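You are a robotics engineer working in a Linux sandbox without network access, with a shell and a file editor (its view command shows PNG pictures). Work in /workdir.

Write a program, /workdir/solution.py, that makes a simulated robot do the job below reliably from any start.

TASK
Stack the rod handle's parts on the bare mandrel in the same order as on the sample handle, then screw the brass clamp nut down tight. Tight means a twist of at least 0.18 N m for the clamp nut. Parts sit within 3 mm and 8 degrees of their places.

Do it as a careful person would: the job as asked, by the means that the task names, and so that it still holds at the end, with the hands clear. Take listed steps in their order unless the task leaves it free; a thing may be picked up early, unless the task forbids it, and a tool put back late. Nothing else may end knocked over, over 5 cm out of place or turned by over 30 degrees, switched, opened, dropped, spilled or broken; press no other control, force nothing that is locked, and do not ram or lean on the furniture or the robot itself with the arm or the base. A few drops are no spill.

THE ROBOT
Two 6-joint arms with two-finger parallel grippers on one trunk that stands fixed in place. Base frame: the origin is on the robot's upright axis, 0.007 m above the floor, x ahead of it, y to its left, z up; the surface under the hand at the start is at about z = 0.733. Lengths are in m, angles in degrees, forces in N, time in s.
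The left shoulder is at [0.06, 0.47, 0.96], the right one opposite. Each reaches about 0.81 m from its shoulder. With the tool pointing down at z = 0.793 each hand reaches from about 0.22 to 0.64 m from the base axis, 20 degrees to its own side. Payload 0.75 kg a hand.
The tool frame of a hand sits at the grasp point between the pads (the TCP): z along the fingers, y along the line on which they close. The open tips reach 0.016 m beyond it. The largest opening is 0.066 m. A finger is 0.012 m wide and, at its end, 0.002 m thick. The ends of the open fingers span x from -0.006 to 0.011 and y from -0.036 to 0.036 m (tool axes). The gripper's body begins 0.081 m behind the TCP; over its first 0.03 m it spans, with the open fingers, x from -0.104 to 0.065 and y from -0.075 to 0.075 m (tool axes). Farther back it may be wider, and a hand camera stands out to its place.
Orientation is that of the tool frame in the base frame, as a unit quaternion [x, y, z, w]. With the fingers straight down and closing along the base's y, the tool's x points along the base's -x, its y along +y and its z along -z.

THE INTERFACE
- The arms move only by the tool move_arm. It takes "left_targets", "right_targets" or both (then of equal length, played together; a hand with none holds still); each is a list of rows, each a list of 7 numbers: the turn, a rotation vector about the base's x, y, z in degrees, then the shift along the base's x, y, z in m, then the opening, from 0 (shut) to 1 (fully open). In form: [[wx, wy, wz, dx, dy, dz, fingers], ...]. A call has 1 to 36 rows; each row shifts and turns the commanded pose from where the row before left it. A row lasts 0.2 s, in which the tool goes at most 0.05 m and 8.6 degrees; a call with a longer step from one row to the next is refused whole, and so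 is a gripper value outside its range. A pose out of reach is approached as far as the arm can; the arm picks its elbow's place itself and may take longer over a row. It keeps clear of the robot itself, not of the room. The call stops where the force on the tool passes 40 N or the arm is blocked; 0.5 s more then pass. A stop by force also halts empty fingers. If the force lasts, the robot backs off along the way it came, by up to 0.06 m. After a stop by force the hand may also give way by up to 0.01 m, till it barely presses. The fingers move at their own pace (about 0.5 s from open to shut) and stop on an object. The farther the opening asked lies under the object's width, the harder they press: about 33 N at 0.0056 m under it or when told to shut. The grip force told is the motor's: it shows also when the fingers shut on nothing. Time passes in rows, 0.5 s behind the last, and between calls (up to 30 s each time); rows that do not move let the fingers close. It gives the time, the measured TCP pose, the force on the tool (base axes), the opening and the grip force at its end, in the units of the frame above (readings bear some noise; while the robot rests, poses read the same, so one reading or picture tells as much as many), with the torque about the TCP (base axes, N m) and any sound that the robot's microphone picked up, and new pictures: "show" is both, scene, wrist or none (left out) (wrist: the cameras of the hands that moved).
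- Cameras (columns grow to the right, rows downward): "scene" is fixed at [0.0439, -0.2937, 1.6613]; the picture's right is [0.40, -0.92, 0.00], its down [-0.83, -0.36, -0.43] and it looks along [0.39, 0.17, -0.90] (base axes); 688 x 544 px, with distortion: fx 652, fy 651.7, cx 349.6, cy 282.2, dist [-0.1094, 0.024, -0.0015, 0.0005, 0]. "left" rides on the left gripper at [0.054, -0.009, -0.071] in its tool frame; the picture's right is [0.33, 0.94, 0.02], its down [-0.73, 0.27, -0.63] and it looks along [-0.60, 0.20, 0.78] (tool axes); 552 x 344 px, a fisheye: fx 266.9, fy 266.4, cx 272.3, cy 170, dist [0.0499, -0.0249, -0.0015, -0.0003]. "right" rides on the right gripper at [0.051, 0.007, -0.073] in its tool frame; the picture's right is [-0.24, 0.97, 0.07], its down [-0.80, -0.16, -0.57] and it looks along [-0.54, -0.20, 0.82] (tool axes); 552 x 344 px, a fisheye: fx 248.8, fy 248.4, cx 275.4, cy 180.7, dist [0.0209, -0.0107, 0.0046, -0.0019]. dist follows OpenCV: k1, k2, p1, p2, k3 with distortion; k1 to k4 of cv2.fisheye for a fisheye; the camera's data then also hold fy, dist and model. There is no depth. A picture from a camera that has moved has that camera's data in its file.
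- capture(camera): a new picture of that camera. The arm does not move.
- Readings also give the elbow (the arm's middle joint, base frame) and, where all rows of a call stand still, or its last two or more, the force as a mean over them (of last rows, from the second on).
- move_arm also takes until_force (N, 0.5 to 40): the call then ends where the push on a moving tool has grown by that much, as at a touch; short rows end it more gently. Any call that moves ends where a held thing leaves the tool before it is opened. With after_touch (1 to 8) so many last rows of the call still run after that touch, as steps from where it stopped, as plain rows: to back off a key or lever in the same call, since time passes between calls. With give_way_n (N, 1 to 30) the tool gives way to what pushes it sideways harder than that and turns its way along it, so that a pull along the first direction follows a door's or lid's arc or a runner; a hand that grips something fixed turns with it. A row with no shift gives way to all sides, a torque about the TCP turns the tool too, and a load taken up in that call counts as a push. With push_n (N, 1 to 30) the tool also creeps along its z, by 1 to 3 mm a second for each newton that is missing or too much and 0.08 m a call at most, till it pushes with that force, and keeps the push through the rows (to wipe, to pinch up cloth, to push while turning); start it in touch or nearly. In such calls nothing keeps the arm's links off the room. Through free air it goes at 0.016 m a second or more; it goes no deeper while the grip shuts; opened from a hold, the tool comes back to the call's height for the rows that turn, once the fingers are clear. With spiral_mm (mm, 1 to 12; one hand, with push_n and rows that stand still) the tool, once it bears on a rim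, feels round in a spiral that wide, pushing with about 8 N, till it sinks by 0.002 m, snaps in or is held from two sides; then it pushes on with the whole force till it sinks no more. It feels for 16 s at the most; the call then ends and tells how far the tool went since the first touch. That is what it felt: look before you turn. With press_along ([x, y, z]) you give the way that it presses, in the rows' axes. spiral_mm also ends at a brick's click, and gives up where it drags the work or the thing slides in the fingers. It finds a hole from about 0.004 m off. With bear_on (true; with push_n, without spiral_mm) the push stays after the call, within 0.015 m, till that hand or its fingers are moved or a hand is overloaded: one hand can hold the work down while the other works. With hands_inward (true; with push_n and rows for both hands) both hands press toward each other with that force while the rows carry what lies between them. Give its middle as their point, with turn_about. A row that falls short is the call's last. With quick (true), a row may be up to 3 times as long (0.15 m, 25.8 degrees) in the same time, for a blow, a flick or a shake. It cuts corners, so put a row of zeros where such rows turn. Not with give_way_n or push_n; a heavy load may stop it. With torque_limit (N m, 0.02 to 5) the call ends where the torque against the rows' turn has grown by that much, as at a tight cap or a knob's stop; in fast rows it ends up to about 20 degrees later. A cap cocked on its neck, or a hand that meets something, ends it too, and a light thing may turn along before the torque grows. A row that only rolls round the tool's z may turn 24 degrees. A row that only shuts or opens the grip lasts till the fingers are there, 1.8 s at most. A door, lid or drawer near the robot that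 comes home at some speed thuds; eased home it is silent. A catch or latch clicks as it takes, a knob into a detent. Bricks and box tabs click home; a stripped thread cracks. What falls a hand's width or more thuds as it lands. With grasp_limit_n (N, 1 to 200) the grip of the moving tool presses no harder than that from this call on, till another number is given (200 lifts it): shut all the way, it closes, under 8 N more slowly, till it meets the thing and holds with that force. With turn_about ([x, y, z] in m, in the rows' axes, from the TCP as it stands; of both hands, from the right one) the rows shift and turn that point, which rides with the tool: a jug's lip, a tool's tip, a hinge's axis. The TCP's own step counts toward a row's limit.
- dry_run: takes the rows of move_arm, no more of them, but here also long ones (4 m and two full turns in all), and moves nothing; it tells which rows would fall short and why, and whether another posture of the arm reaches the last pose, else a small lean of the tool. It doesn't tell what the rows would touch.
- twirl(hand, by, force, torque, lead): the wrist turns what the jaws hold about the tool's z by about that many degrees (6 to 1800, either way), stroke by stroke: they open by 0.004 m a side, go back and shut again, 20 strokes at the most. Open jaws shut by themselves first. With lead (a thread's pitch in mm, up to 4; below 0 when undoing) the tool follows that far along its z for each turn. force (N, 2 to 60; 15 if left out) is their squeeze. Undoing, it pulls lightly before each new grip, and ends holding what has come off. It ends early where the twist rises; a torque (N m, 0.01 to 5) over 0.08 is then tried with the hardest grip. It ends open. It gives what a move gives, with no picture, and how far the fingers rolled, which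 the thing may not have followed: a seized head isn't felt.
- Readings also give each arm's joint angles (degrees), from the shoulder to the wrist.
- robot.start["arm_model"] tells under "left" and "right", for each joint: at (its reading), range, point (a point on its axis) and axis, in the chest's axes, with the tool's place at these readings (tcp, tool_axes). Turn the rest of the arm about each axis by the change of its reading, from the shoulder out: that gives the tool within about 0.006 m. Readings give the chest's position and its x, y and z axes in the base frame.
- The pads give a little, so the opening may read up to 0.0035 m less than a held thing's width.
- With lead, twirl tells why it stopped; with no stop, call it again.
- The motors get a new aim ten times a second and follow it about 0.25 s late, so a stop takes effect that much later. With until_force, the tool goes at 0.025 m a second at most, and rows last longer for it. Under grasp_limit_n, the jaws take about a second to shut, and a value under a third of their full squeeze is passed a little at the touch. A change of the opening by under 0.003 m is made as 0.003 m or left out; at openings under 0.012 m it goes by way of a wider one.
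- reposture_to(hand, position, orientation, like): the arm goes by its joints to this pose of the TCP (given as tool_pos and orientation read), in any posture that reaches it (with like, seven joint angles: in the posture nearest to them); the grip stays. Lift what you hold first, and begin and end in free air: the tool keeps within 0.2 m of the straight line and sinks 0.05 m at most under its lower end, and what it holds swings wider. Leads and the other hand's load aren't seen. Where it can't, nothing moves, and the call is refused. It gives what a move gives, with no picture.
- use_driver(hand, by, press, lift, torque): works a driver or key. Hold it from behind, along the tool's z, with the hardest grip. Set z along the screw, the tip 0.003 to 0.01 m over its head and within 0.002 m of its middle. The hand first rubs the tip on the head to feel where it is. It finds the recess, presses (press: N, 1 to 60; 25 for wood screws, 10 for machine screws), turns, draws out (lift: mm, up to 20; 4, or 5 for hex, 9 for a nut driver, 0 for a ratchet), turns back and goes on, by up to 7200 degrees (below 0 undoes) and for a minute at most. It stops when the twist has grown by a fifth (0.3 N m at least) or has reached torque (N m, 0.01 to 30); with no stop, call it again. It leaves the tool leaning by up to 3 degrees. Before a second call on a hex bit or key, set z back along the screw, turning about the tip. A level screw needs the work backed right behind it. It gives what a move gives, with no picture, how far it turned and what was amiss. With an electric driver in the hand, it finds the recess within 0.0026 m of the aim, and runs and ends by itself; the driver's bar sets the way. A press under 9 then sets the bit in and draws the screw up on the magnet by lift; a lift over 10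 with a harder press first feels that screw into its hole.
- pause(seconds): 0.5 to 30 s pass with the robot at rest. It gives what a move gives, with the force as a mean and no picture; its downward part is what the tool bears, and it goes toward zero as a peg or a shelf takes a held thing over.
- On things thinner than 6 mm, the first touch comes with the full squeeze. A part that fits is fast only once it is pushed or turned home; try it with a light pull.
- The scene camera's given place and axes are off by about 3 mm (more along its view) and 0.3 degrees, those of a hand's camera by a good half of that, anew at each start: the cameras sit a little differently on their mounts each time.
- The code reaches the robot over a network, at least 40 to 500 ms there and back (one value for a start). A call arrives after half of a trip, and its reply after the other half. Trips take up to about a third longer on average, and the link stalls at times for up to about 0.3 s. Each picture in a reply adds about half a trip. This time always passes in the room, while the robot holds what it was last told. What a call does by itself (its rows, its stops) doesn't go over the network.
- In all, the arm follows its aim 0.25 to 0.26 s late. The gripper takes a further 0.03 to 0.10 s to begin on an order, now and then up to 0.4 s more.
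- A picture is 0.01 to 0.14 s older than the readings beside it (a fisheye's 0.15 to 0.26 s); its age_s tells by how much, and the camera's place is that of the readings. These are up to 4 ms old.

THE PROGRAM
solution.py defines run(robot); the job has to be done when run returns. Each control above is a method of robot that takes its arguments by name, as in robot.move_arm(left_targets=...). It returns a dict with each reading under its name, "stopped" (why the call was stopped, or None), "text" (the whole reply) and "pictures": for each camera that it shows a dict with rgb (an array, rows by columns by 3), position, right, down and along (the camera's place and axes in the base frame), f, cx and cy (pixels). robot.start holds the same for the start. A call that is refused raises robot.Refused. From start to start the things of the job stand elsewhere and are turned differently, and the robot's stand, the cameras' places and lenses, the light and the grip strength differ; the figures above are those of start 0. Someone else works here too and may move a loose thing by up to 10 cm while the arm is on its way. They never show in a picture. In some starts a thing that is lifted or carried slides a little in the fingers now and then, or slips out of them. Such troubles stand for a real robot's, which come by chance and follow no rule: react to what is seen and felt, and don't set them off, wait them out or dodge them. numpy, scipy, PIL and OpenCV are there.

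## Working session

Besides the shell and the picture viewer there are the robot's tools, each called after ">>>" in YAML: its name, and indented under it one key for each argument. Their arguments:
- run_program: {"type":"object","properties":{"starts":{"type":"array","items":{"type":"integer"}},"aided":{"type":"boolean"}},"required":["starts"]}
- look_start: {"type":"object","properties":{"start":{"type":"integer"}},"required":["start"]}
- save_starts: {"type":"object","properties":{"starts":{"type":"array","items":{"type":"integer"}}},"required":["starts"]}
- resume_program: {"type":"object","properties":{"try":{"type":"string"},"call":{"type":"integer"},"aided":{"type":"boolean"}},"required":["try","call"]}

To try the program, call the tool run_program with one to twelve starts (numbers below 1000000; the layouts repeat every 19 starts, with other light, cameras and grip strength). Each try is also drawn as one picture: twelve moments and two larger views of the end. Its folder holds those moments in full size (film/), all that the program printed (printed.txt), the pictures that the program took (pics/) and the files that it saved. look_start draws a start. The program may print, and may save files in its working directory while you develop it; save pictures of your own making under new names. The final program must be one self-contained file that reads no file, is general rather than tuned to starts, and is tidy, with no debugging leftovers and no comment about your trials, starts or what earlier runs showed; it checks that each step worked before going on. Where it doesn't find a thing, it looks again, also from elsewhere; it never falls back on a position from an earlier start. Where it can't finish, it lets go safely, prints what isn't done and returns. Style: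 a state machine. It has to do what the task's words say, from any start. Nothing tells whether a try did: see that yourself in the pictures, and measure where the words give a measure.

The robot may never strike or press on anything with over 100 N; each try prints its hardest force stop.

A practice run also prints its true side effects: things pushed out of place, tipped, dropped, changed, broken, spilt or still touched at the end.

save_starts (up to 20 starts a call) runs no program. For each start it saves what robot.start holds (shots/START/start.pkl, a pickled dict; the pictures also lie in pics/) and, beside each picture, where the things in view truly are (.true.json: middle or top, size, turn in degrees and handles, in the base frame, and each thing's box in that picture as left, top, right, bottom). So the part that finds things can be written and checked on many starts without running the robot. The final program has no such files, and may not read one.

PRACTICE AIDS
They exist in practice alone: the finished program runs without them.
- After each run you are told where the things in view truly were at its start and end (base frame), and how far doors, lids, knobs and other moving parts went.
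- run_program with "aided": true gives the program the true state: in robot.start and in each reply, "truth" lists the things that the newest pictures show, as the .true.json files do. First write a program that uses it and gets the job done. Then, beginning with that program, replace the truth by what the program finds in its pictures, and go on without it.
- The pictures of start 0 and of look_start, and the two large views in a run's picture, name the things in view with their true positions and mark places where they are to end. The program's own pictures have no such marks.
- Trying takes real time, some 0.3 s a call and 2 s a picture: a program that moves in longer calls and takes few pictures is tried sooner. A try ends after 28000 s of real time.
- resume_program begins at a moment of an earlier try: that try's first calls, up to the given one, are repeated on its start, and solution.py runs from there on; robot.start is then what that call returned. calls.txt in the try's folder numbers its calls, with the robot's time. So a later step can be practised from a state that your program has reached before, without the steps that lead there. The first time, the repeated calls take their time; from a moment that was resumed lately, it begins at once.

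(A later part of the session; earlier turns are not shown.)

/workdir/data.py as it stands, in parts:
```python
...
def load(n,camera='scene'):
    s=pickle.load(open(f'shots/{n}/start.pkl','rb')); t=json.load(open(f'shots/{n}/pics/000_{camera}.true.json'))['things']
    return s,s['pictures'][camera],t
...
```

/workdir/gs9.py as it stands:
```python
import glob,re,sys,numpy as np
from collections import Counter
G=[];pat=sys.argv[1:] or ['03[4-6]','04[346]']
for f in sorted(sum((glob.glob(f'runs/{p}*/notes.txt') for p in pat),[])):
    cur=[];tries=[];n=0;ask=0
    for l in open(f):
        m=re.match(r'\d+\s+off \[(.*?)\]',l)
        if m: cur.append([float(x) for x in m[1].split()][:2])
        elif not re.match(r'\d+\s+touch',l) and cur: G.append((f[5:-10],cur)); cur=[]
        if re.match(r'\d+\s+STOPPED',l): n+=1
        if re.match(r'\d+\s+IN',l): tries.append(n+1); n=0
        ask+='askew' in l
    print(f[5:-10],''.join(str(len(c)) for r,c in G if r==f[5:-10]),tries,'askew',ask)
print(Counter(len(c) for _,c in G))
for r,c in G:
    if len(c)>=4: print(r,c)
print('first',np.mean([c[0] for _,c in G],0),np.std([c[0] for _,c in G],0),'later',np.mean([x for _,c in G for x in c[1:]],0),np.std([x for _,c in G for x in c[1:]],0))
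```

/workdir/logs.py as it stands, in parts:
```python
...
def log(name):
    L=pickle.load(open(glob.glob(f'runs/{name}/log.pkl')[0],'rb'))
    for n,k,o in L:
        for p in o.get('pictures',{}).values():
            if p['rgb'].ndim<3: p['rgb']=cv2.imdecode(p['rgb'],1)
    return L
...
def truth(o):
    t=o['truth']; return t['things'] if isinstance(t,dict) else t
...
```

>>> run_program:
  starts: [100,63,68,73,64,57,74,71]
  aided: true

```text
start 100: the program ran to its end; ended at 1639 s after 1086 calls; force stops 0; side effects: none; picture: runs/048_start100/film.png
truly, at the start (base frame, m): mandrel stand middle [0.445, 0.085, 0.845], turned -88.0 degrees; butt ring middle [0.357, 0.129, 0.739], turned -90.0 degrees; trim ring middle [0.332, 0.245, 0.737], turned -132.0 degrees; long cork grip middle [0.494, -0.076, 0.755], turned -145.0 degrees; burl ring middle [0.316, 0.098, 0.738], turned 60.0 degrees; trim ring middle [0.502, -0.132, 0.737], turned -14.0 degrees; rod reel seat middle [0.334, -0.202, 0.761], turned -134.0 degrees; trim ring middle [0.328, 0.044, 0.737], turned -38.0 degrees; short cork grip middle [0.36, 0.005, 0.745], turned 12.0 degrees; burl ring middle [0.387, -0.081, 0.738], turned -167.0 degrees; winding check middle [0.332, -0.058, 0.737], turned 144.0 degrees; clamp nut middle [0.452, -0.06, 0.74], turned -98.0 degrees; sample rod handle middle [0.462, 0.199, 0.846], turned -98.0 degrees; lid middle [0.62, 0.094, 0.943], turned -26.0 degrees; water bottle middle [0.62, 0.094, 0.839], turned -26.0 degrees; spooler plug middle [0.618, 0.202, 0.795], turned -84.0 degrees
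truly, at the end (base frame, m): mandrel stand middle [0.444, 0.091, 0.845], turned -134.0 degrees; butt ring middle [0.444, 0.091, 0.76], turned -110.0 degrees; trim ring middle [0.444, 0.091, 0.77], turned -167.0 degrees; long cork grip middle [0.443, 0.09, 0.796], turned -54.0 degrees; burl ring middle [0.444, 0.09, 0.824], turned 100.0 degrees; trim ring middle [0.444, 0.09, 0.833], turned -61.0 degrees; rod reel seat middle [0.444, 0.09, 0.864], turned -72.0 degrees; trim ring middle [0.444, 0.09, 0.896], turned -122.0 degrees; short cork grip middle [0.444, 0.09, 0.912], turned 34.0 degrees; burl ring middle [0.443, 0.09, 0.929], turned -12.0 degrees; winding check middle [0.444, 0.09, 0.939], turned -171.0 degrees; clamp nut middle [0.444, 0.091, 0.951], turned -27.0 degrees
truly, parts that move: power switch turns from -12 (shut) to 12 (open) degrees: 12 at the start, 12 to 12 on the way, 12 at the end; jog button slides from 0 (shut) to 4 (open) mm: -0 at the start, -0 to -0 on the way, -0 at the end
17 Setback: the butt ring is not where it was
117 Setback: the long cork is not where it was
1037 Setback: stopped in row 20 (left hand): the held thing left the tool; the comma
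1084 tighten [0.0, 0.14, 0.17, 0.17, 0.23, 0.25, 0.28, 0.29, 0.31] -13.4
1084 The nut took a twist of 0.31 N m.
1086 Done: the handle is stacked and the nut is tight.

start 63: the program ran to its end; ended at 1384 s after 833 calls; force stops 0; side effects: none; picture: runs/048_start63/film.png
truly, at the start (base frame, m): mandrel stand middle [0.497, 0.237, 0.86], turned -103.0 degrees; butt ring middle [0.539, -0.016, 0.748], turned 143.0 degrees; trim ring middle [0.295, 0.267, 0.745], turned 57.0 degrees; long cork grip middle [0.451, -0.119, 0.764], turned 69.0 degrees; burl ring middle [0.434, -0.03, 0.747], turned 48.0 degrees; trim ring middle [0.405, 0.132, 0.745], turned 48.0 degrees; rod reel seat middle [0.466, 0.059, 0.77], turned 98.0 degrees; trim ring middle [0.421, 0.045, 0.745], turned -150.0 degrees; short cork grip middle [0.351, 0.052, 0.753], turned -101.0 degrees; burl ring middle [0.361, 0.19, 0.747], turned -52.0 degrees; winding check middle [0.37, -0.118, 0.746], turned 112.0 degrees; clamp nut middle [0.352, -0.062, 0.748], turned -129.0 degrees; sample rod handle middle [0.379, 0.277, 0.861], turned -77.0 degrees; lid middle [0.552, 0.132, 0.951], turned -83.0 degrees; spooler plug middle [0.653, 0.27, 0.803], turned -84.0 degrees; water bottle middle [0.552, 0.132, 0.847], turned -83.0 degrees
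truly, at the end (base frame, m): mandrel stand middle [0.497, 0.238, 0.86], turned -108.0 degrees; butt ring middle [0.497, 0.238, 0.769], turned -97.0 degrees; trim ring middle [0.496, 0.238, 0.913], turned 162.0 degrees; long cork grip middle [0.496, 0.239, 0.807], turned -60.0 degrees; burl ring middle [0.496, 0.239, 0.837], turned 104.0 degrees; trim ring middle [0.497, 0.238, 0.847], turned 130.0 degrees; rod reel seat middle [0.496, 0.238, 0.88], turned -113.0 degrees; trim ring middle [0.496, 0.238, 0.78], turned 28.0 degrees; short cork grip middle [0.496, 0.238, 0.93], turned -100.0 degrees; burl ring middle [0.496, 0.238, 0.949], turned 20.0 degrees; winding check middle [0.496, 0.238, 0.96], turned 68.0 degrees; clamp nut middle [0.497, 0.238, 0.972], turned -49.0 degrees; sample rod handle middle [0.379, 0.277, 0.861], turned -77.0 degrees
truly, parts that move: power switch turns from -12 (shut) to 12 (open) degrees: 12 at the start, 12 to 12 on the way, 12 at the end; jog button slides from 0 (shut) to 4 (open) mm: -0 at the start, -0 to -0 on the way, -0 at the end
831 tighten [0.0, 0.15, 0.22, 0.2, 0.21, 0.26, 0.31, 0.19, 0.21, 0.17, 0.26, 0.28, 0.4] -15.9
831 The nut took a twist of 0.40 N m.
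833 Done: the handle is stacked and the nut is tight.

start 68: the program ran to its end; ended at 1481 s after 883 calls; force stops 0; side effects: none; picture: runs/048_start68/film.png
truly, at the start (base frame, m): mandrel stand middle [0.446, 0.065, 0.864], turned -96.0 degrees; butt ring middle [0.39, 0.204, 0.752], turned 166.0 degrees; trim ring middle [0.44, -0.179, 0.749], turned 172.0 degrees; long cork grip middle [0.356, 0.045, 0.768], turned -6.0 degrees; burl ring middle [0.339, -0.021, 0.751], turned -75.0 degrees; trim ring middle [0.363, -0.192, 0.749], turned 168.0 degrees; rod reel seat middle [0.386, -0.08, 0.774], turned 43.0 degrees; trim ring middle [0.304, -0.073, 0.749], turned -147.0 degrees; short cork grip middle [0.347, 0.093, 0.758], turned -15.0 degrees; burl ring middle [0.292, -0.039, 0.751], turned -72.0 degrees; winding check middle [0.333, -0.154, 0.75], turned 69.0 degrees; clamp nut middle [0.481, -0.063, 0.752], turned 89.0 degrees; lid middle [0.545, 0.03, 0.955], turned -116.0 degrees; sample rod handle middle [0.507, 0.171, 0.865], turned -79.0 degrees; water bottle middle [0.545, 0.03, 0.851], turned -116.0 degrees; soaking tub middle [0.599, -0.113, 0.784], turned -94.0 degrees
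truly, at the end (base frame, m): mandrel stand middle [0.448, 0.064, 0.864], turned -106.0 degrees; butt ring middle [0.448, 0.064, 0.773], turned -131.0 degrees; trim ring middle [0.448, 0.064, 0.917], turned 0.0 degrees; long cork grip middle [0.448, 0.064, 0.811], turned -147.0 degrees; burl ring middle [0.448, 0.064, 0.841], turned -25.0 degrees; trim ring middle [0.448, 0.063, 0.851], turned -104.0 degrees; rod reel seat middle [0.448, 0.064, 0.884], turned 63.0 degrees; trim ring middle [0.448, 0.063, 0.784], turned -130.0 degrees; short cork grip middle [0.448, 0.063, 0.934], turned -117.0 degrees; burl ring middle [0.448, 0.063, 0.952], turned -16.0 degrees; winding check middle [0.448, 0.063, 0.963], turned -159.0 degrees; clamp nut middle [0.448, 0.064, 0.975], turned -138.0 degrees; take-up spool middle [0.543, -0.628, 0.829], turned -24.0 degrees; motor shaft middle [0.563, -0.586, 0.829], turned to -0.0 degrees (shut 0.0, open 360.0)
truly, parts that move: motor shaft turns from 0 (shut) to 360 (open) degrees: -0 at the start, -0 to -0 on the way, -0 at the end; power switch turns from -12 (shut) to 12 (open) degrees: 12 at the start, 12 to 12 on the way, 12 at the end; speed dial turns from 0 (shut) to 240 (open) degrees: 0 at the start, 0 to 0 on the way, 0 at the end
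17 Setback: the butt ring is not where it was
860 tighten [0.0, 0.14, 0.15, 0.15, 0.14, 0.17, 0.22, 0.25, 0.23, 0.27, 0.28, 0.27, 0.29, 0.24, 0.21, 0.22, 0.2] -17.5
881 tighten [0.0, 0.23, 0.21, 0.29, 0.31, 0.36, 0.34] -17.4
881 The nut took a twist of 0.36 N m.
883 Done: the handle is stacked and the nut is tight.

start 73: the program ran to its end; ended at 1913 s after 1047 calls; force stops 0; side effects: none; picture: runs/048_start73/film.png
truly, at the start (base frame, m): mandrel stand middle [0.402, 0.064, 0.85], turned 85.0 degrees; butt ring middle [0.27, -0.092, 0.737], turned -86.0 degrees; trim ring middle [0.294, 0.08, 0.734], turned -100.0 degrees; long cork grip middle [0.389, -0.055, 0.754], turned 115.0 degrees; burl ring middle [0.237, -0.131, 0.736], turned -174.0 degrees; trim ring middle [0.248, 0.05, 0.734], turned 156.0 degrees; rod reel seat middle [0.375, -0.172, 0.76], turned 75.0 degrees; trim ring middle [0.242, -0.204, 0.734], turned -121.0 degrees; short cork grip middle [0.274, 0.166, 0.743], turned 171.0 degrees; burl ring middle [0.36, 0.222, 0.736], turned -115.0 degrees; winding check middle [0.296, -0.007, 0.735], turned -44.0 degrees; clamp nut middle [0.313, -0.136, 0.738], turned 36.0 degrees; lid middle [0.469, -0.029, 0.94], turned -88.0 degrees; water bottle middle [0.469, -0.029, 0.837], turned -88.0 degrees; sample rod handle middle [0.468, 0.153, 0.851], turned -100.0 degrees; spooler plug middle [0.581, 0.093, 0.792], turned -96.0 degrees
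truly, at the end (base frame, m): mandrel stand middle [0.402, 0.064, 0.85], turned 85.0 degrees; butt ring middle [0.402, 0.064, 0.759], turned 120.0 degrees; trim ring middle [0.402, 0.064, 0.77], turned -61.0 degrees; long cork grip middle [0.402, 0.064, 0.797], turned 87.0 degrees; burl ring middle [0.402, 0.064, 0.939], turned 169.0 degrees; trim ring middle [0.402, 0.064, 0.836], turned 142.0 degrees; rod reel seat middle [0.402, 0.064, 0.87], turned -175.0 degrees; trim ring middle [0.402, 0.064, 0.903], turned -91.0 degrees; short cork grip middle [0.402, 0.064, 0.92], turned 101.0 degrees; burl ring middle [0.402, 0.064, 0.826], turned -114.0 degrees; winding check middle [0.402, 0.064, 0.949], turned 151.0 degrees; clamp nut middle [0.405, -0.102, 0.738], turned 38.0 degrees; take-up spool middle [0.463, -0.666, 0.814], turned -27.0 degrees; motor shaft middle [0.484, -0.625, 0.814], turned to -0.0 degrees (shut 0.0, open 360.0); line guide middle [0.555, -0.643, 0.832], slid to 0.0 (shut -0.05, open 0.036)
truly, parts that move: power switch turns from -12 (shut) to 12 (open) degrees: 12 at the start, 12 to 12 on the way, 12 at the end; jog button slides from 0 (shut) to 4 (open) mm: -0 at the start, -0 to -0 on the way, -0 at the end; speed dial turns from 0 (shut) to 240 (open) degrees: 0 at the start, 0 to 0 on the way, 0 at the end; motor shaft turns from 0 (shut) to 360 (open) degrees: -0 at the start, -0 to -0 on the way, -0 at the end; drag knob turns from 0 (shut) to 240 (open) degrees: 120 at the start, 120 to 120 on the way, 120 at the end; run switch turns from -22 (shut) to 22 (open) degrees: -22 at the start, -22 to -22 on the way, -22 at the end; line guide slides from -50 (shut) to 36 (open) mm: 0 at the start, 0 to 0 on the way, 0 at the end
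16 Setback: the butt ring is not where it was
108 Setback: the blue ring is not where it was
393 Setback: the reel seat is not where it was
444 Setback: the reel seat is not in sight
778 Setback: the winding check sits askew in the fingers
948 Setback: stopped in row 1 (left hand): the held thing left the tool; the comman
962 Setback: the fingers do not get round the clamp nut
967 Setback: the clamp nut is not where it was
982 Setback: the clamp nut is not where it was
988 Setback: the clamp nut is not where it was
1003 Setback: the clamp nut is not in sight
1017 Setback: the clamp nut is not in sight
1021 Setback: the clamp nut is not where it was
1026 Setback: the clamp nut is not where it was
1031 Setback: the clamp nut is not where it was
1035 Setback: the clamp nut cannot be reached safely
1037 Setback: the clamp nut cannot be reached safely
1040 Setback: the clamp nut is not where it was
1044 Setback: the clamp nut cannot be reached safely
1046 Setback: the clamp nut cannot be reached safely
1047 Not done: still to be put on the mandrel: clamp nut
1047 Not done: the nut is not tight.

start 64: the program ran to its end; ended at 2252 s after 1095 calls; force stops 0; side effects: none; picture: runs/048_start64/film.png
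truly, at the start (base frame, m): mandrel stand middle [0.428, -0.012, 0.859], turned -84.0 degrees; butt ring middle [0.261, -0.008, 0.751], turned -162.0 degrees; trim ring middle [0.458, -0.115, 0.748], turned -72.0 degrees; long cork grip middle [0.438, -0.264, 0.767], turned -30.0 degrees; burl ring middle [0.356, 0.059, 0.75], turned -177.0 degrees; trim ring middle [0.409, -0.15, 0.748], turned -169.0 degrees; rod reel seat middle [0.319, -0.036, 0.773], turned 80.0 degrees; trim ring middle [0.438, -0.182, 0.748], turned -142.0 degrees; short cork grip middle [0.288, -0.177, 0.757], turned -169.0 degrees; burl ring middle [0.3, 0.063, 0.75], turned 5.0 degrees; winding check middle [0.297, -0.252, 0.749], turned 3.0 degrees; clamp nut middle [0.316, -0.107, 0.752], turned 165.0 degrees; lid middle [0.566, -0.051, 0.954], turned -99.0 degrees; soaking tub middle [0.564, -0.193, 0.782], turned -90.0 degrees; water bottle middle [0.566, -0.051, 0.851], turned -99.0 degrees; sample rod handle middle [0.475, 0.088, 0.86], turned -82.0 degrees
truly, at the end (base frame, m): mandrel stand middle [0.431, -0.004, 0.859], turned -110.0 degrees; butt ring middle [0.431, -0.004, 0.772], turned 56.0 degrees; trim ring middle [0.431, -0.004, 0.911], turned 41.0 degrees; long cork grip middle [0.43, -0.004, 0.809], turned -115.0 degrees; burl ring middle [0.431, -0.004, 0.945], turned -146.0 degrees; trim ring middle [0.431, -0.003, 0.847], turned -135.0 degrees; rod reel seat middle [0.431, -0.004, 0.879], turned 53.0 degrees; trim ring middle [0.43, -0.004, 0.782], turned -108.0 degrees; short cork grip middle [0.431, -0.004, 0.927], turned 12.0 degrees; burl ring middle [0.431, -0.004, 0.837], turned -44.0 degrees; winding check middle [0.431, -0.004, 0.955], turned -102.0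 degrees; clamp nut middle [0.431, -0.004, 0.967], turned 0.0 degrees; motor shaft middle [0.563, -0.667, 0.828], turned to -0.0 degrees (shut 0.0, open 360.0); power switch middle [0.601, -0.522, 0.847], turned to 12.0 degrees (shut -12.0, open 12.0); take-up spool middle [0.547, -0.711, 0.828], turned -20.0 degrees; jog button middle [0.601, -0.521, 0.82], slid to -0.0 (shut 0.0, open 0.004)
truly, parts that move: power switch turns from -12 (shut) to 12 (open) degrees: 12 at the start, 12 to 12 on the way, 12 at the end; jog button slides from 0 (shut) to 4 (open) mm: -0 at the start, -0 to -0 on the way, -0 at the end; motor shaft turns from 0 (shut) to 360 (open) degrees: -0 at the start, -0 to -0 on the way, -0 at the end
309 Setback: stopped in row 4 (right hand): the held thing left the tool; the comma
500 Setback: stopped in row 4 (right hand): the held thing left the tool; the comma
505 Setback: the clamp nut is not where it was
520 Setback: the clamp nut is not in sight
523 Setback: the clamp nut cannot be reached safely
538 Setback: the clamp nut is not in sight
541 Setback: the clamp nut cannot be reached safely
551 Setback: the clamp nut is not where it was
566 Setback: the clamp nut is not in sight
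996 tighten [0.0, 0.06, 0.07, 0.11, 0.15, 0.17, 0.14, 0.19, 0.21, 0.17, 0.13, 0.21, 0.15, 0.09, 0.07, 0.13, 0.2] -17.0
1023 tighten [0.0, 0.17, 0.14, 0.21, 0.06, 0.18, 0.19, 0.13, 0.09, 0.09, 0.08, 0.14, 0.19, 0.22, 0.1, 0.16, 0.12] -17.1
1049 tighten [0.0, 0.12, 0.1, 0.16, 0.18, 0.21, 0.15, 0.2, 0.13, 0.13, 0.14, 0.05, 0.1, 0.13, 0.17, 0.16, 0.16] -17.3
1093 tighten [0.0, 0.05, 0.07, 0.11, 0.1, 0.12, 0.21, 0.24, 0.21, 0.2, 0.14, 0.12, 0.08, 0.07, 0.14, 0.18, 0.18] -17.2
1093 The nut took a twist of 0.24 N m.
1095 Done: the handle is stacked and the nut is tight.

start 57: the program ran to its end; ended at 1416 s after 837 calls; force stops 0; side effects: none; picture: runs/048_start57/film.png
truly, at the start (base frame, m): mandrel stand middle [0.412, -0.026, 0.845], turned -83.0 degrees; butt ring middle [0.222, -0.181, 0.739], turned -4.0 degrees; trim ring middle [0.259, 0.012, 0.737], turned 38.0 degrees; long cork grip middle [0.342, -0.15, 0.755], turned -107.0 degrees; burl ring middle [0.437, -0.159, 0.738], turned 164.0 degrees; trim ring middle [0.332, -0.299, 0.737], turned 5.0 degrees; rod reel seat middle [0.389, -0.217, 0.761], turned 69.0 degrees; trim ring middle [0.331, -0.247, 0.737], turned -32.0 degrees; short cork grip middle [0.28, 0.068, 0.745], turned 4.0 degrees; burl ring middle [0.269, 0.115, 0.738], turned 107.0 degrees; winding check middle [0.323, 0.004, 0.737], turned -147.0 degrees; clamp nut middle [0.312, -0.053, 0.74], turned -22.0 degrees; lid middle [0.541, -0.097, 0.943], turned -94.0 degrees; sample rod handle middle [0.409, 0.091, 0.847], turned -101.0 degrees; soaking tub middle [0.538, -0.231, 0.768], turned -96.0 degrees; water bottle middle [0.541, -0.097, 0.839], turned -94.0 degrees
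truly, at the end (base frame, m): mandrel stand middle [0.404, -0.023, 0.845], turned -129.0 degrees; butt ring middle [0.404, -0.023, 0.76], turned -74.0 degrees; trim ring middle [0.405, -0.023, 0.896], turned -96.0 degrees; long cork grip middle [0.404, -0.023, 0.796], turned 17.0 degrees; burl ring middle [0.405, -0.024, 0.824], turned 85.0 degrees; trim ring middle [0.405, -0.023, 0.833], turned 106.0 degrees; rod reel seat middle [0.405, -0.023, 0.865], turned 174.0 degrees; trim ring middle [0.404, -0.024, 0.77], turned -152.0 degrees; short cork grip middle [0.405, -0.023, 0.912], turned -169.0 degrees; burl ring middle [0.405, -0.023, 0.93], turned -1.0 degrees; winding check middle [0.405, -0.023, 0.94], turned -75.0 degrees; clamp nut middle [0.404, -0.023, 0.952], turned 175.0 degrees; power switch middle [0.54, -0.562, 0.835], turned to 12.0 degrees (shut -12.0, open 12.0); motor shaft middle [0.488, -0.702, 0.817], turned to -0.0 degrees (shut 0.0, open 360.0); take-up spool middle [0.467, -0.744, 0.817], turned -26.0 degrees; jog button middle [0.541, -0.561, 0.809], slid to -0.0 (shut 0.0, open 0.004)
truly, parts that move: power switch turns from -12 (shut) to 12 (open) degrees: 12 at the start, 12 to 12 on the way, 12 at the end; motor shaft turns from 0 (shut) to 360 (open) degrees: -0 at the start, -0 to -0 on the way, -0 at the end; jog button slides from 0 (shut) to 4 (open) mm: -0 at the start, -0 to -0 on the way, -0 at the end; speed dial turns from 0 (shut) to 240 (open) degrees: 0 at the start, 0 to 0 on the way, 0 at the end; run switch turns from -22 (shut) to 22 (open) degrees: -22 at the start, -22 to -22 on the way, -22 at the end
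17 Setback: the butt ring is not where it was
800 tighten [0.0, 0.14, 0.22, 0.25, 0.2, 0.19, 0.18, 0.22, 0.25, 0.13, 0.31, 0.24, 0.25, 0.28, 0.31, 0.31, 0.25] -11.6
835 tighten [0.0, 0.25, 0.25, 0.23, 0.14, 0.07, 0.18, 0.03, 0.06, 0.04, 0.1, 0.13, 0.21, 0.21, 0.13, 0.16, 0.16] -11.7
835 The nut took a twist of 0.31 N m.
837 Done: the handle is stacked and the nut is tight.

start 74: the program ran to its end; ended at 1726 s after 865 calls; force stops 0; side effects: none; picture: runs/048_start74/film.png
truly, at the start (base frame, m): mandrel stand middle [0.45, -0.062, 0.853], turned -11.0 degrees; butt ring middle [0.264, -0.241, 0.747], turned 17.0 degrees; trim ring middle [0.385, 0.153, 0.744], turned -124.0 degrees; long cork grip middle [0.337, -0.201, 0.763], turned -30.0 degrees; burl ring middle [0.415, -0.294, 0.746], turned -147.0 degrees; trim ring middle [0.279, -0.133, 0.744], turned 10.0 degrees; rod reel seat middle [0.411, -0.18, 0.768], turned -21.0 degrees; trim ring middle [0.317, -0.021, 0.744], turned 135.0 degrees; short cork grip middle [0.364, 0.063, 0.753], turned 72.0 degrees; burl ring middle [0.265, 0.026, 0.746], turned -37.0 degrees; winding check middle [0.439, -0.239, 0.745], turned 74.0 degrees; clamp nut middle [0.31, -0.081, 0.748], turned 48.0 degrees; lid middle [0.589, -0.014, 0.951], turned -84.0 degrees; sample rod handle middle [0.478, 0.125, 0.854], turned -77.0 degrees; water bottle middle [0.589, -0.014, 0.847], turned -84.0 degrees; spooler plug middle [0.599, 0.073, 0.802], turned -89.0 degrees
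truly, at the end (base frame, m): mandrel stand middle [0.449, -0.069, 0.853], turned -29.0 degrees; butt ring middle [0.449, -0.069, 0.767], turned -154.0 degrees; trim ring middle [0.448, -0.069, 0.904], turned -11.0 degrees; long cork grip middle [0.448, -0.069, 0.804], turned 120.0 degrees; burl ring middle [0.449, -0.069, 0.831], turned -175.0 degrees; trim ring middle [0.448, -0.069, 0.841], turned -142.0 degrees; rod reel seat middle [0.448, -0.069, 0.872], turned -36.0 degrees; trim ring middle [0.449, -0.068, 0.778], turned -67.0 degrees; short cork grip middle [0.448, -0.068, 0.919], turned 40.0 degrees; burl ring middle [0.448, -0.068, 0.937], turned 178.0 degrees; winding check middle [0.448, -0.068, 0.947], turned 80.0 degrees; clamp nut middle [0.449, -0.069, 0.959], turned 163.0 degrees
truly, parts that move: power switch turns from -12 (shut) to 12 (open) degrees: 12 at the start, 12 to 12 on the way, 12 at the end; jog button slides from 0 (shut) to 4 (open) mm: -0 at the start, -0 to -0 on the way, -0 at the end; motor shaft turns from 0 (shut) to 360 (open) degrees: -0 at the start, -0 to -0 on the way, -0 at the end; speed dial turns from 0 (shut) to 240 (open) degrees: 0 at the start, 0 to 0 on the way, 0 at the end; run switch turns from -22 (shut) to 22 (open) degrees: -22 at the start, -22 to -22 on the way, -22 at the end
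16 Setback: the butt ring is not where it was
22 Setback: the butt ring is not where it was
863 tighten [0.0, 0.14, 0.18, 0.22, 0.21, 0.21, 0.26, 0.28, 0.3, 0.33, 0.29, 0.35, 0.35] -13.4
863 The nut took a twist of 0.35 N m.
865 Done: the handle is stacked and the nut is tight.

start 71: the program ran to its end; ended at 1601 s after 927 calls; force stops 0; side effects: none; picture: runs/048_start71/film.png
truly, at the start (base frame, m): mandrel stand middle [0.372, 0.097, 0.856], turned -68.0 degrees; butt ring middle [0.49, 0.124, 0.748], turned -50.0 degrees; trim ring middle [0.328, 0.195, 0.745], turned 110.0 degrees; long cork grip middle [0.336, -0.102, 0.764], turned -143.0 degrees; burl ring middle [0.383, -0.061, 0.747], turned -5.0 degrees; trim ring middle [0.39, -0.18, 0.745], turned 51.0 degrees; rod reel seat middle [0.257, -0.074, 0.77], turned -174.0 degrees; trim ring middle [0.341, -0.248, 0.745], turned -143.0 degrees; short cork grip middle [0.358, -0.011, 0.754], turned -43.0 degrees; burl ring middle [0.284, -0.021, 0.747], turned -102.0 degrees; winding check middle [0.292, 0.166, 0.746], turned -174.0 degrees; clamp nut middle [0.423, -0.01, 0.749], turned 143.0 degrees; lid middle [0.492, 0.039, 0.951], turned -75.0 degrees; water bottle middle [0.492, 0.039, 0.848], turned -75.0 degrees; soaking tub middle [0.547, -0.093, 0.779], turned -88.0 degrees; sample rod handle middle [0.4, 0.201, 0.858], turned -88.0 degrees
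truly, at the end (base frame, m): mandrel stand middle [0.376, 0.103, 0.856], turned -94.0 degrees; butt ring middle [0.376, 0.103, 0.769], turned -155.0 degrees; trim ring middle [0.376, 0.103, 0.908], turned 163.0 degrees; long cork grip middle [0.376, 0.103, 0.806], turned -57.0 degrees; burl ring middle [0.376, 0.103, 0.943], turned -175.0 degrees; trim ring middle [0.376, 0.103, 0.844], turned -67.0 degrees; rod reel seat middle [0.376, 0.103, 0.876], turned -102.0 degrees; trim ring middle [0.376, 0.103, 0.779], turned 40.0 degrees; short cork grip middle [0.376, 0.103, 0.925], turned 0.0 degrees; burl ring middle [0.376, 0.103, 0.834], turned -60.0 degrees; winding check middle [0.376, 0.103, 0.953], turned -153.0 degrees; clamp nut middle [0.376, 0.103, 0.965], turned 110.0 degrees; take-up spool middle [0.55, -0.611, 0.825], turned -18.0 degrees; motor shaft middle [0.564, -0.567, 0.825], turned to -0.0 degrees (shut 0.0, open 360.0); power switch middle [0.596, -0.42, 0.844], turned to 12.0 degrees (shut -12.0, open 12.0)
truly, parts that move: motor shaft turns from 0 (shut) to 360 (open) degrees: -0 at the start, -0 to -0 on the way, -0 at the end; power switch turns from -12 (shut) to 12 (open) degrees: 12 at the start, 12 to 12 on the way, 12 at the end; jog button slides from 0 (shut) to 4 (open) mm: -0 at the start, -0 to -0 on the way, -0 at the end; speed dial turns from 0 (shut) to 240 (open) degrees: 0 at the start, 0 to 0 on the way, 0 at the end
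17 Setback: the butt ring is not where it was
27 Setback: the butt ring is not where it was
36 Setback: the butt ring is not where it was
348 Setback: the red ring is not where it was
873 Setback: stopped in row 16 (left hand): the held thing left the tool; the comma
925 tighten [0.0, 0.12, 0.16, 0.05, 0.13, 0.15, 0.2, 0.24, 0.26, 0.17, 0.26, 0.23, 0.26, 0.32] -15.8
925 The nut took a twist of 0.32 N m.
927 Done: the handle is stacked and the nut is tight.
```

```bash
cd /workdir; cat tg1.py; python gs9.py 048
```

```text
import sys,re
from logs import *
from scipy.spatial.transform import Rotation as R
for run in sys.argv[1:]:
    L=pickle.load(open(f'runs/{run}/log.pkl','rb')); S=pickle.load(open(f'runs/{run}/snaps.pkl','rb'))
    k=min(k for k in S if k[1]=='tighten'); side=S[k]['worker']; print(run,side,S[k]['way'][1]); line=[]; base=None
    for i in range(k[0],min(len(L),k[0]+int(110))):
        o=L[i][2]
        if side+'_moment' not in o: continue
        z=R.from_quat(o[side+'_orientation']).as_matrix()[:,2]; T={t['name']:t for t in truth(o)}
        if 'clamp nut' not in T or 'mandrel stand' not in T: continue
        y=np.array([T['clamp nut']['yaw']-T['mandrel stand']['yaw'],T['mandrel stand']['yaw']])
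        if base is None: base=y
        d=-((y-base+180)%360-180); w=np.array(L[i][1][side+'_targets'])[:,2].sum()
        if abs(w)>1.5: line.append(f"{'' if o[side+'_finger_force']>5 else 'o'}{-z@o[side+'_moment']*100:.0f}({d[0]:.0f},{d[1]:.0f})")
    print('  ',*line)
048_start100 21222121222122211 [2, 1, 1, 1, 1, 1, 1, 1, 1, 1] askew 0
048_start57 1111112121111 [2, 2, 2, 1, 2, 3, 1, 1, 2, 1] askew 0
048_start63 11111121211111211 [2, 1, 1, 1, 1, 1, 1, 1, 1, 1] askew 0
048_start64 21121111111111 [2, 1, 1, 1, 1, 1, 2, 1, 1, 1] askew 0
048_start68 1211112111121112 [2, 1, 1, 1, 1, 1, 1, 2, 1, 1] askew 0
048_start71 121121111111111111 [2, 1, 1, 1, 2, 1, 1, 1, 2, 4] askew 0
048_start73 111212111211111122 [4, 2, 2, 1, 3, 1, 1, 1, 2, 6] askew 1
048_start74 211211122221 [2, 2, 3, 2, 1, 1, 1, 1, 1, 1] askew 0
Counter({1: 90, 2: 35})
first [0.2424 0.276 ] [2.36640703 1.76863337] later [0.15142857 0.06      ] [1.18330564 0.99461407]
```

```bash
cd /workdir && sed -i 's/int(110)/int(150)/' tg1.py && python tg1.py 048_start64 048_start57 048_start68 048_start100 048_start63 048_start74 048_start71
```

```text
048_start64 right 17
   o-3(-0,-0) o-1(-0,-0) 6(-0,-0) 7(1,-0) 11(3,-0) 15(4,-0) 17(7,-0) 14(9,-0) 19(11,-0) 21(14,-0) 17(16,-0) 13(16,-0) 21(16,-0) 15(17,-0) 9(17,-0) 7(17,-0) 13(17,-0) 20(16,1) o-1(16,1) o0(16,1) o1(16,1) 17(17,2) 14(17,2) 21(17,3) 6(17,4) 18(17,6) 19(18,6) 13(18,6) 9(18,6) 9(18,6) 8(18,6) 14(18,6) 19(18,6) 22(18,7) 10(18,9) 16(19,9) 12(18,10) o-2(18,10) o3(18,10) o1(18,10) 12(18,10) 10(18,10) 16(18,10) 18(19,10) 21(19,10) 15(19,10) 20(19,11) 13(19,11) 13(19,11) 14(20,11) 5(20,11) 10(20,11) 13(20,11) 17(20,11) 16(20,11) 16(20,11) o2(20,11) o-5(20,11) o3(20,11) 5(20,12) 7(20,12) 11(21,12) 10(21,12) 12(21,12) 21(21,12) 24(21,12) 21(21,12) 20(21,12) 14(21,13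) 12(21,13) 8(21,13) 7(21,13) 14(21,13) 18(21,13) 18(21,13) o-2(21,13) o-2(21,13)
048_start57 right 8
   o-4(-0,-0) o3(-0,-0) 14(3,-0) 22(5,-0) 25(8,-0) 20(9,-0) 19(9,-0) 18(9,-0) 22(11,-0) 25(13,-0) 13(13,2) 31(15,2) 24(15,4) 25(16,5) 28(17,6) 31(18,7) 31(18,8) 25(19,9) o-3(19,9) o-1(19,9) o5(19,9) 25(19,9) 25(20,9) 23(20,9) 14(20,9) 7(20,9) 18(20,9) 3(20,11) 6(19,14) 4(20,16) 10(20,18) 13(20,21) 21(20,24) 21(20,26) 13(20,28) 16(20,31) 16(21,31) o-5(21,31) o-0(21,31)
048_start68 left 8
   o-1(-0,-0) o-3(-0,-0) 14(2,-0) 15(5,-0) 15(6,-0) 14(6,-0) 17(6,-0) 22(8,-0) 25(9,-0) 23(11,-0) 27(14,-0) 28(16,-0) 27(18,-0) 29(18,-0) 24(18,-0) 21(18,-0) 22(19,-0) 20(19,1) o-3(19,1) o-1(19,1) o5(19,1) 23(19,2) 21(19,3) 29(19,4) 31(20,4) 36(20,6) 34(20,8) o1(20,8) o2(20,8)
048_start100 left 2
   o1(-0,-0) o3(-0,-0) 14(-0,-0) 17(1,1) 17(4,1) 23(6,1) 25(8,1) 28(10,1) 29(12,1) 31(14,1) o-0(14,1)
048_start63 left 0
   o-1(-0,-0) o-2(-0,-0) 15(2,-0) 22(5,-0) 20(8,-0) 21(11,-0) 26(14,-0) 31(15,-0) 19(15,-0) 21(15,-0) 17(15,-0) 26(15,-0) 28(16,1) 40(18,1) o-4(18,1) o-3(18,1)
048_start74 right 7
   o-6(-0,-0) o2(-0,-0) 14(2,-0) 18(4,-0) 22(7,-0) 21(8,-0) 21(8,-0) 26(10,-0) 28(12,-0) 30(14,-0) 33(16,-0) 29(18,-0) 35(19,-0) 35(21,-0) o-4(21,-0) o0(21,-0)
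048_start71 left 0
   o-4(-0,-0) o4(-0,-0) 12(2,-0) 16(4,-0) 5(5,-0) 13(5,-0) 15(7,-0) 20(9,-0) 24(11,-0) 26(14,-0) 17(16,1) 26(18,1) 23(20,1) 26(21,2) 32(23,2) o-2(23,2) o-2(23,2)
```

```bash
cd /workdir && cat nn.sh show.py | head -30; sh nn.sh 048_start73 880 1003 | grep -v "clear\|kinds" | cut -c1-130
```

```text
# usage: nn.sh run from to
awk -v a=$2 -v b=$3 '$1>=a&&$1<=b' runs/$1/notes.txt | grep -v -E "trail|Setback: the .* not where" | tr -s ' ' | sed "s/\[ /[/g; s/'//g; s/; the commanded.*//" | cut -c1-130
import sys
from logs import *; from mont import mont
# show.py scale cols run:i,j,k ...
ims=[];lab=[]
for a in sys.argv[3:]:
    n,ix=a.split(':'); L=pickle.load(open(f'runs/{n}/log.pkl','rb'))
    for i in map(int,ix.split(',')):
        while not L[i][2].get('pictures'): i-=1
        p=list(L[i][2]['pictures'].values())[0]; ims.append(cv2.imdecode(p['rgb'],1)[...,::-1]); lab.append(f'{n[4:]} {i}')
mont(ims,int(sys.argv[2]),'v/a.png',float(sys.argv[1]),lab)
904 fallen [320. -28. 739.5] 0.72
904 clamp nut left [322.7 -27. ] [-128. 0.] 0.025 0.033
905 part [-11.3 -14.9 -118.6] dz -10 [0.9 0.9] 0.86 0.89
906 part [-3.4 4.1 -46.6] dz -8 [1.4 -1. ] 0.94 0.86
918 touch True 1.5 [2.6 0.8 1.6] 0.97
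918 off [-1.5 6.5 0. ] 1.8
945 touch True 0.3 [0.2 -0.3 0.2] 0.95
945 off [0.1 1.8 0. ] 5.5
946 held [-0.1 -0.3 -0. ] [-0.3 -0.1] 0.95 0.0276
948 Setback: stopped in row 1 (left hand): the held thing left the tool
952 fallen [396. -108. 739.5] 0.7
952 clamp nut right [398.8 -107.9] [179. -20.] 0.014 0.034
953 lies [2.6 20.7 -124.6] -15 [0. 0. 100.] 0.93 [0.76, 0.72, 0.02, 0.35, 0.58, 0.91, 1.01, 1.72]
954 lies [2.3 1.3 -44.5] -6 [-0. -0. -100.] 0.57 [0.44, 0.39, 0.69, 0.63, 0.69, 0.69, 1.23, 0.97]
954 clamp nut right [398.8 -107.9] [-102. -32.] -0.015 0.009
956 lies [0.2 -6.5 -103.5] -13 [0. 0. -100.] 0.85 [1.5, 1.5, 1.5]
957 lies [-2.6 -1.3 -45.7] -20 [0. 0. -100.] 0.49 [1.08, 1.08, 1.08]
962 touch True 8.0 [1.3 -0.7 14. ] 0.6
962 Setback: the fingers do not get round the clamp nut
966 fallen [544. -424. 739.5] 0.21
966 clamp nut right [398.8 -107.8] [179. -20.] 0.014 0.034
967 lies [-0.8 21.1 -122.3] -12 [0. 0. 100.] 0.33 [0.63, 0.81, 0.37, 0.78, 0.97, 0.92, 1.01, 1.04]
971 fallen [302. -426. 739.5] 0.23
972 search 0.42 -0.12 [(np.float32(0.67), array([302., -426.]))]
973 search 0.24 -0.14 [(np.float32(0.65), array([302., -426.]))]
974 search 0.36 -0.27 [(np.float32(0.63), array([302., -426.]))]
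976 search 0.42 0.12 [(np.float32(0.61), array([302., -426.]))]
978 search 0.22 -0.33 [(0.87, array([382.3, -95.7]))]
978 clamp nut right [382.3 -95.7] [-35. 30.] 0.009 0.028
979 lies [15.5 12. -108.3] -13 [-0. -0. -100.] 0.93 [0.71, 0.8, 1.32, 1.56, 1.28, 1.33, 1.06, 1.65]
980 lies [0.7 0.6 -49.6] -11 [-0. -0. -100.] 0.83 [0.6, 0.37, 0.7, 0.69, 0.79, 0.81, 1.45, 1.51]
980 clamp nut right [382.3 -95.7] [198. -32.] -0.023 0.005
982 lies [-5.1 2.7 -103.9] -13 [0. 0. -100.] 0.33 [0.83, 0.83, 0.83]
986 fallen [548. -420. 739.5] 0.2
986 clamp nut right [374.6 -123.6] [198. 0.] 0.015 0.03
988 lies [27.6 32.8 -138.9] -14 [0. 0. 100.] 0.45 [0.18, 0.37, 0.27, 0.44, 0.45, 0.42, 1.12, 1.06]
992 fallen [302. -424. 739.5] 0.16
993 search 0.42 -0.12 [(np.float32(0.64), array([544., -424.]))]
994 search 0.24 -0.14 [(np.float32(0.62), array([544., -424.]))]
995 search 0.36 -0.27 [(np.float32(0.6), array([544., -424.]))]
997 search 0.42 0.12 [(np.float32(0.58), array([544., -424.]))]
999 search 0.22 -0.33 [(np.float32(0.57), array([544., -424.]))]
1001 search 0.24 0.14 [(np.float32(0.55), array([544., -424.]))]
1002 search 0.36 0.27 [(np.float32(0.53), array([544., -424.]))]
1003 search 0.22 0.33 [(np.float32(0.52), array([544., -424.]))]
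1003 Setback: the clamp nut is not in sight
```

```bash
cd /workdir && python show.py 0.9 3 048_start73:952,953,954,956,957,962,967,980,982 && python - <<'EOF'
from logs import *
L=pickle.load(open('runs/048_start73/log.pkl','rb'))
for i in(946,952,953,954,957,962,967,980,982):
    print(i,[(t['centre'],t['tilt'],t['foot_top_z']) for t in truth(L[i][2]) if t['name']=='clamp nut'])
EOF
```

```text
946 [([0.324, -0.022, 0.738], 0, [0.73, 0.745])]
952 [([0.405, -0.102, 0.738], 180, [0.73, 0.745])]
953 [([0.405, -0.102, 0.738], 180, [0.73, 0.745])]
954 [([0.405, -0.102, 0.738], 180, [0.73, 0.745])]
957 [([0.405, -0.102, 0.738], 180, [0.73, 0.745])]
962 [([0.405, -0.102, 0.738], 180, [0.73, 0.745])]
967 [([0.405, -0.102, 0.738], 180, [0.73, 0.745])]
980 [([0.405, -0.102, 0.738], 180, [0.73, 0.745])]
982 [([0.405, -0.102, 0.738], 180, [0.73, 0.745])]
```

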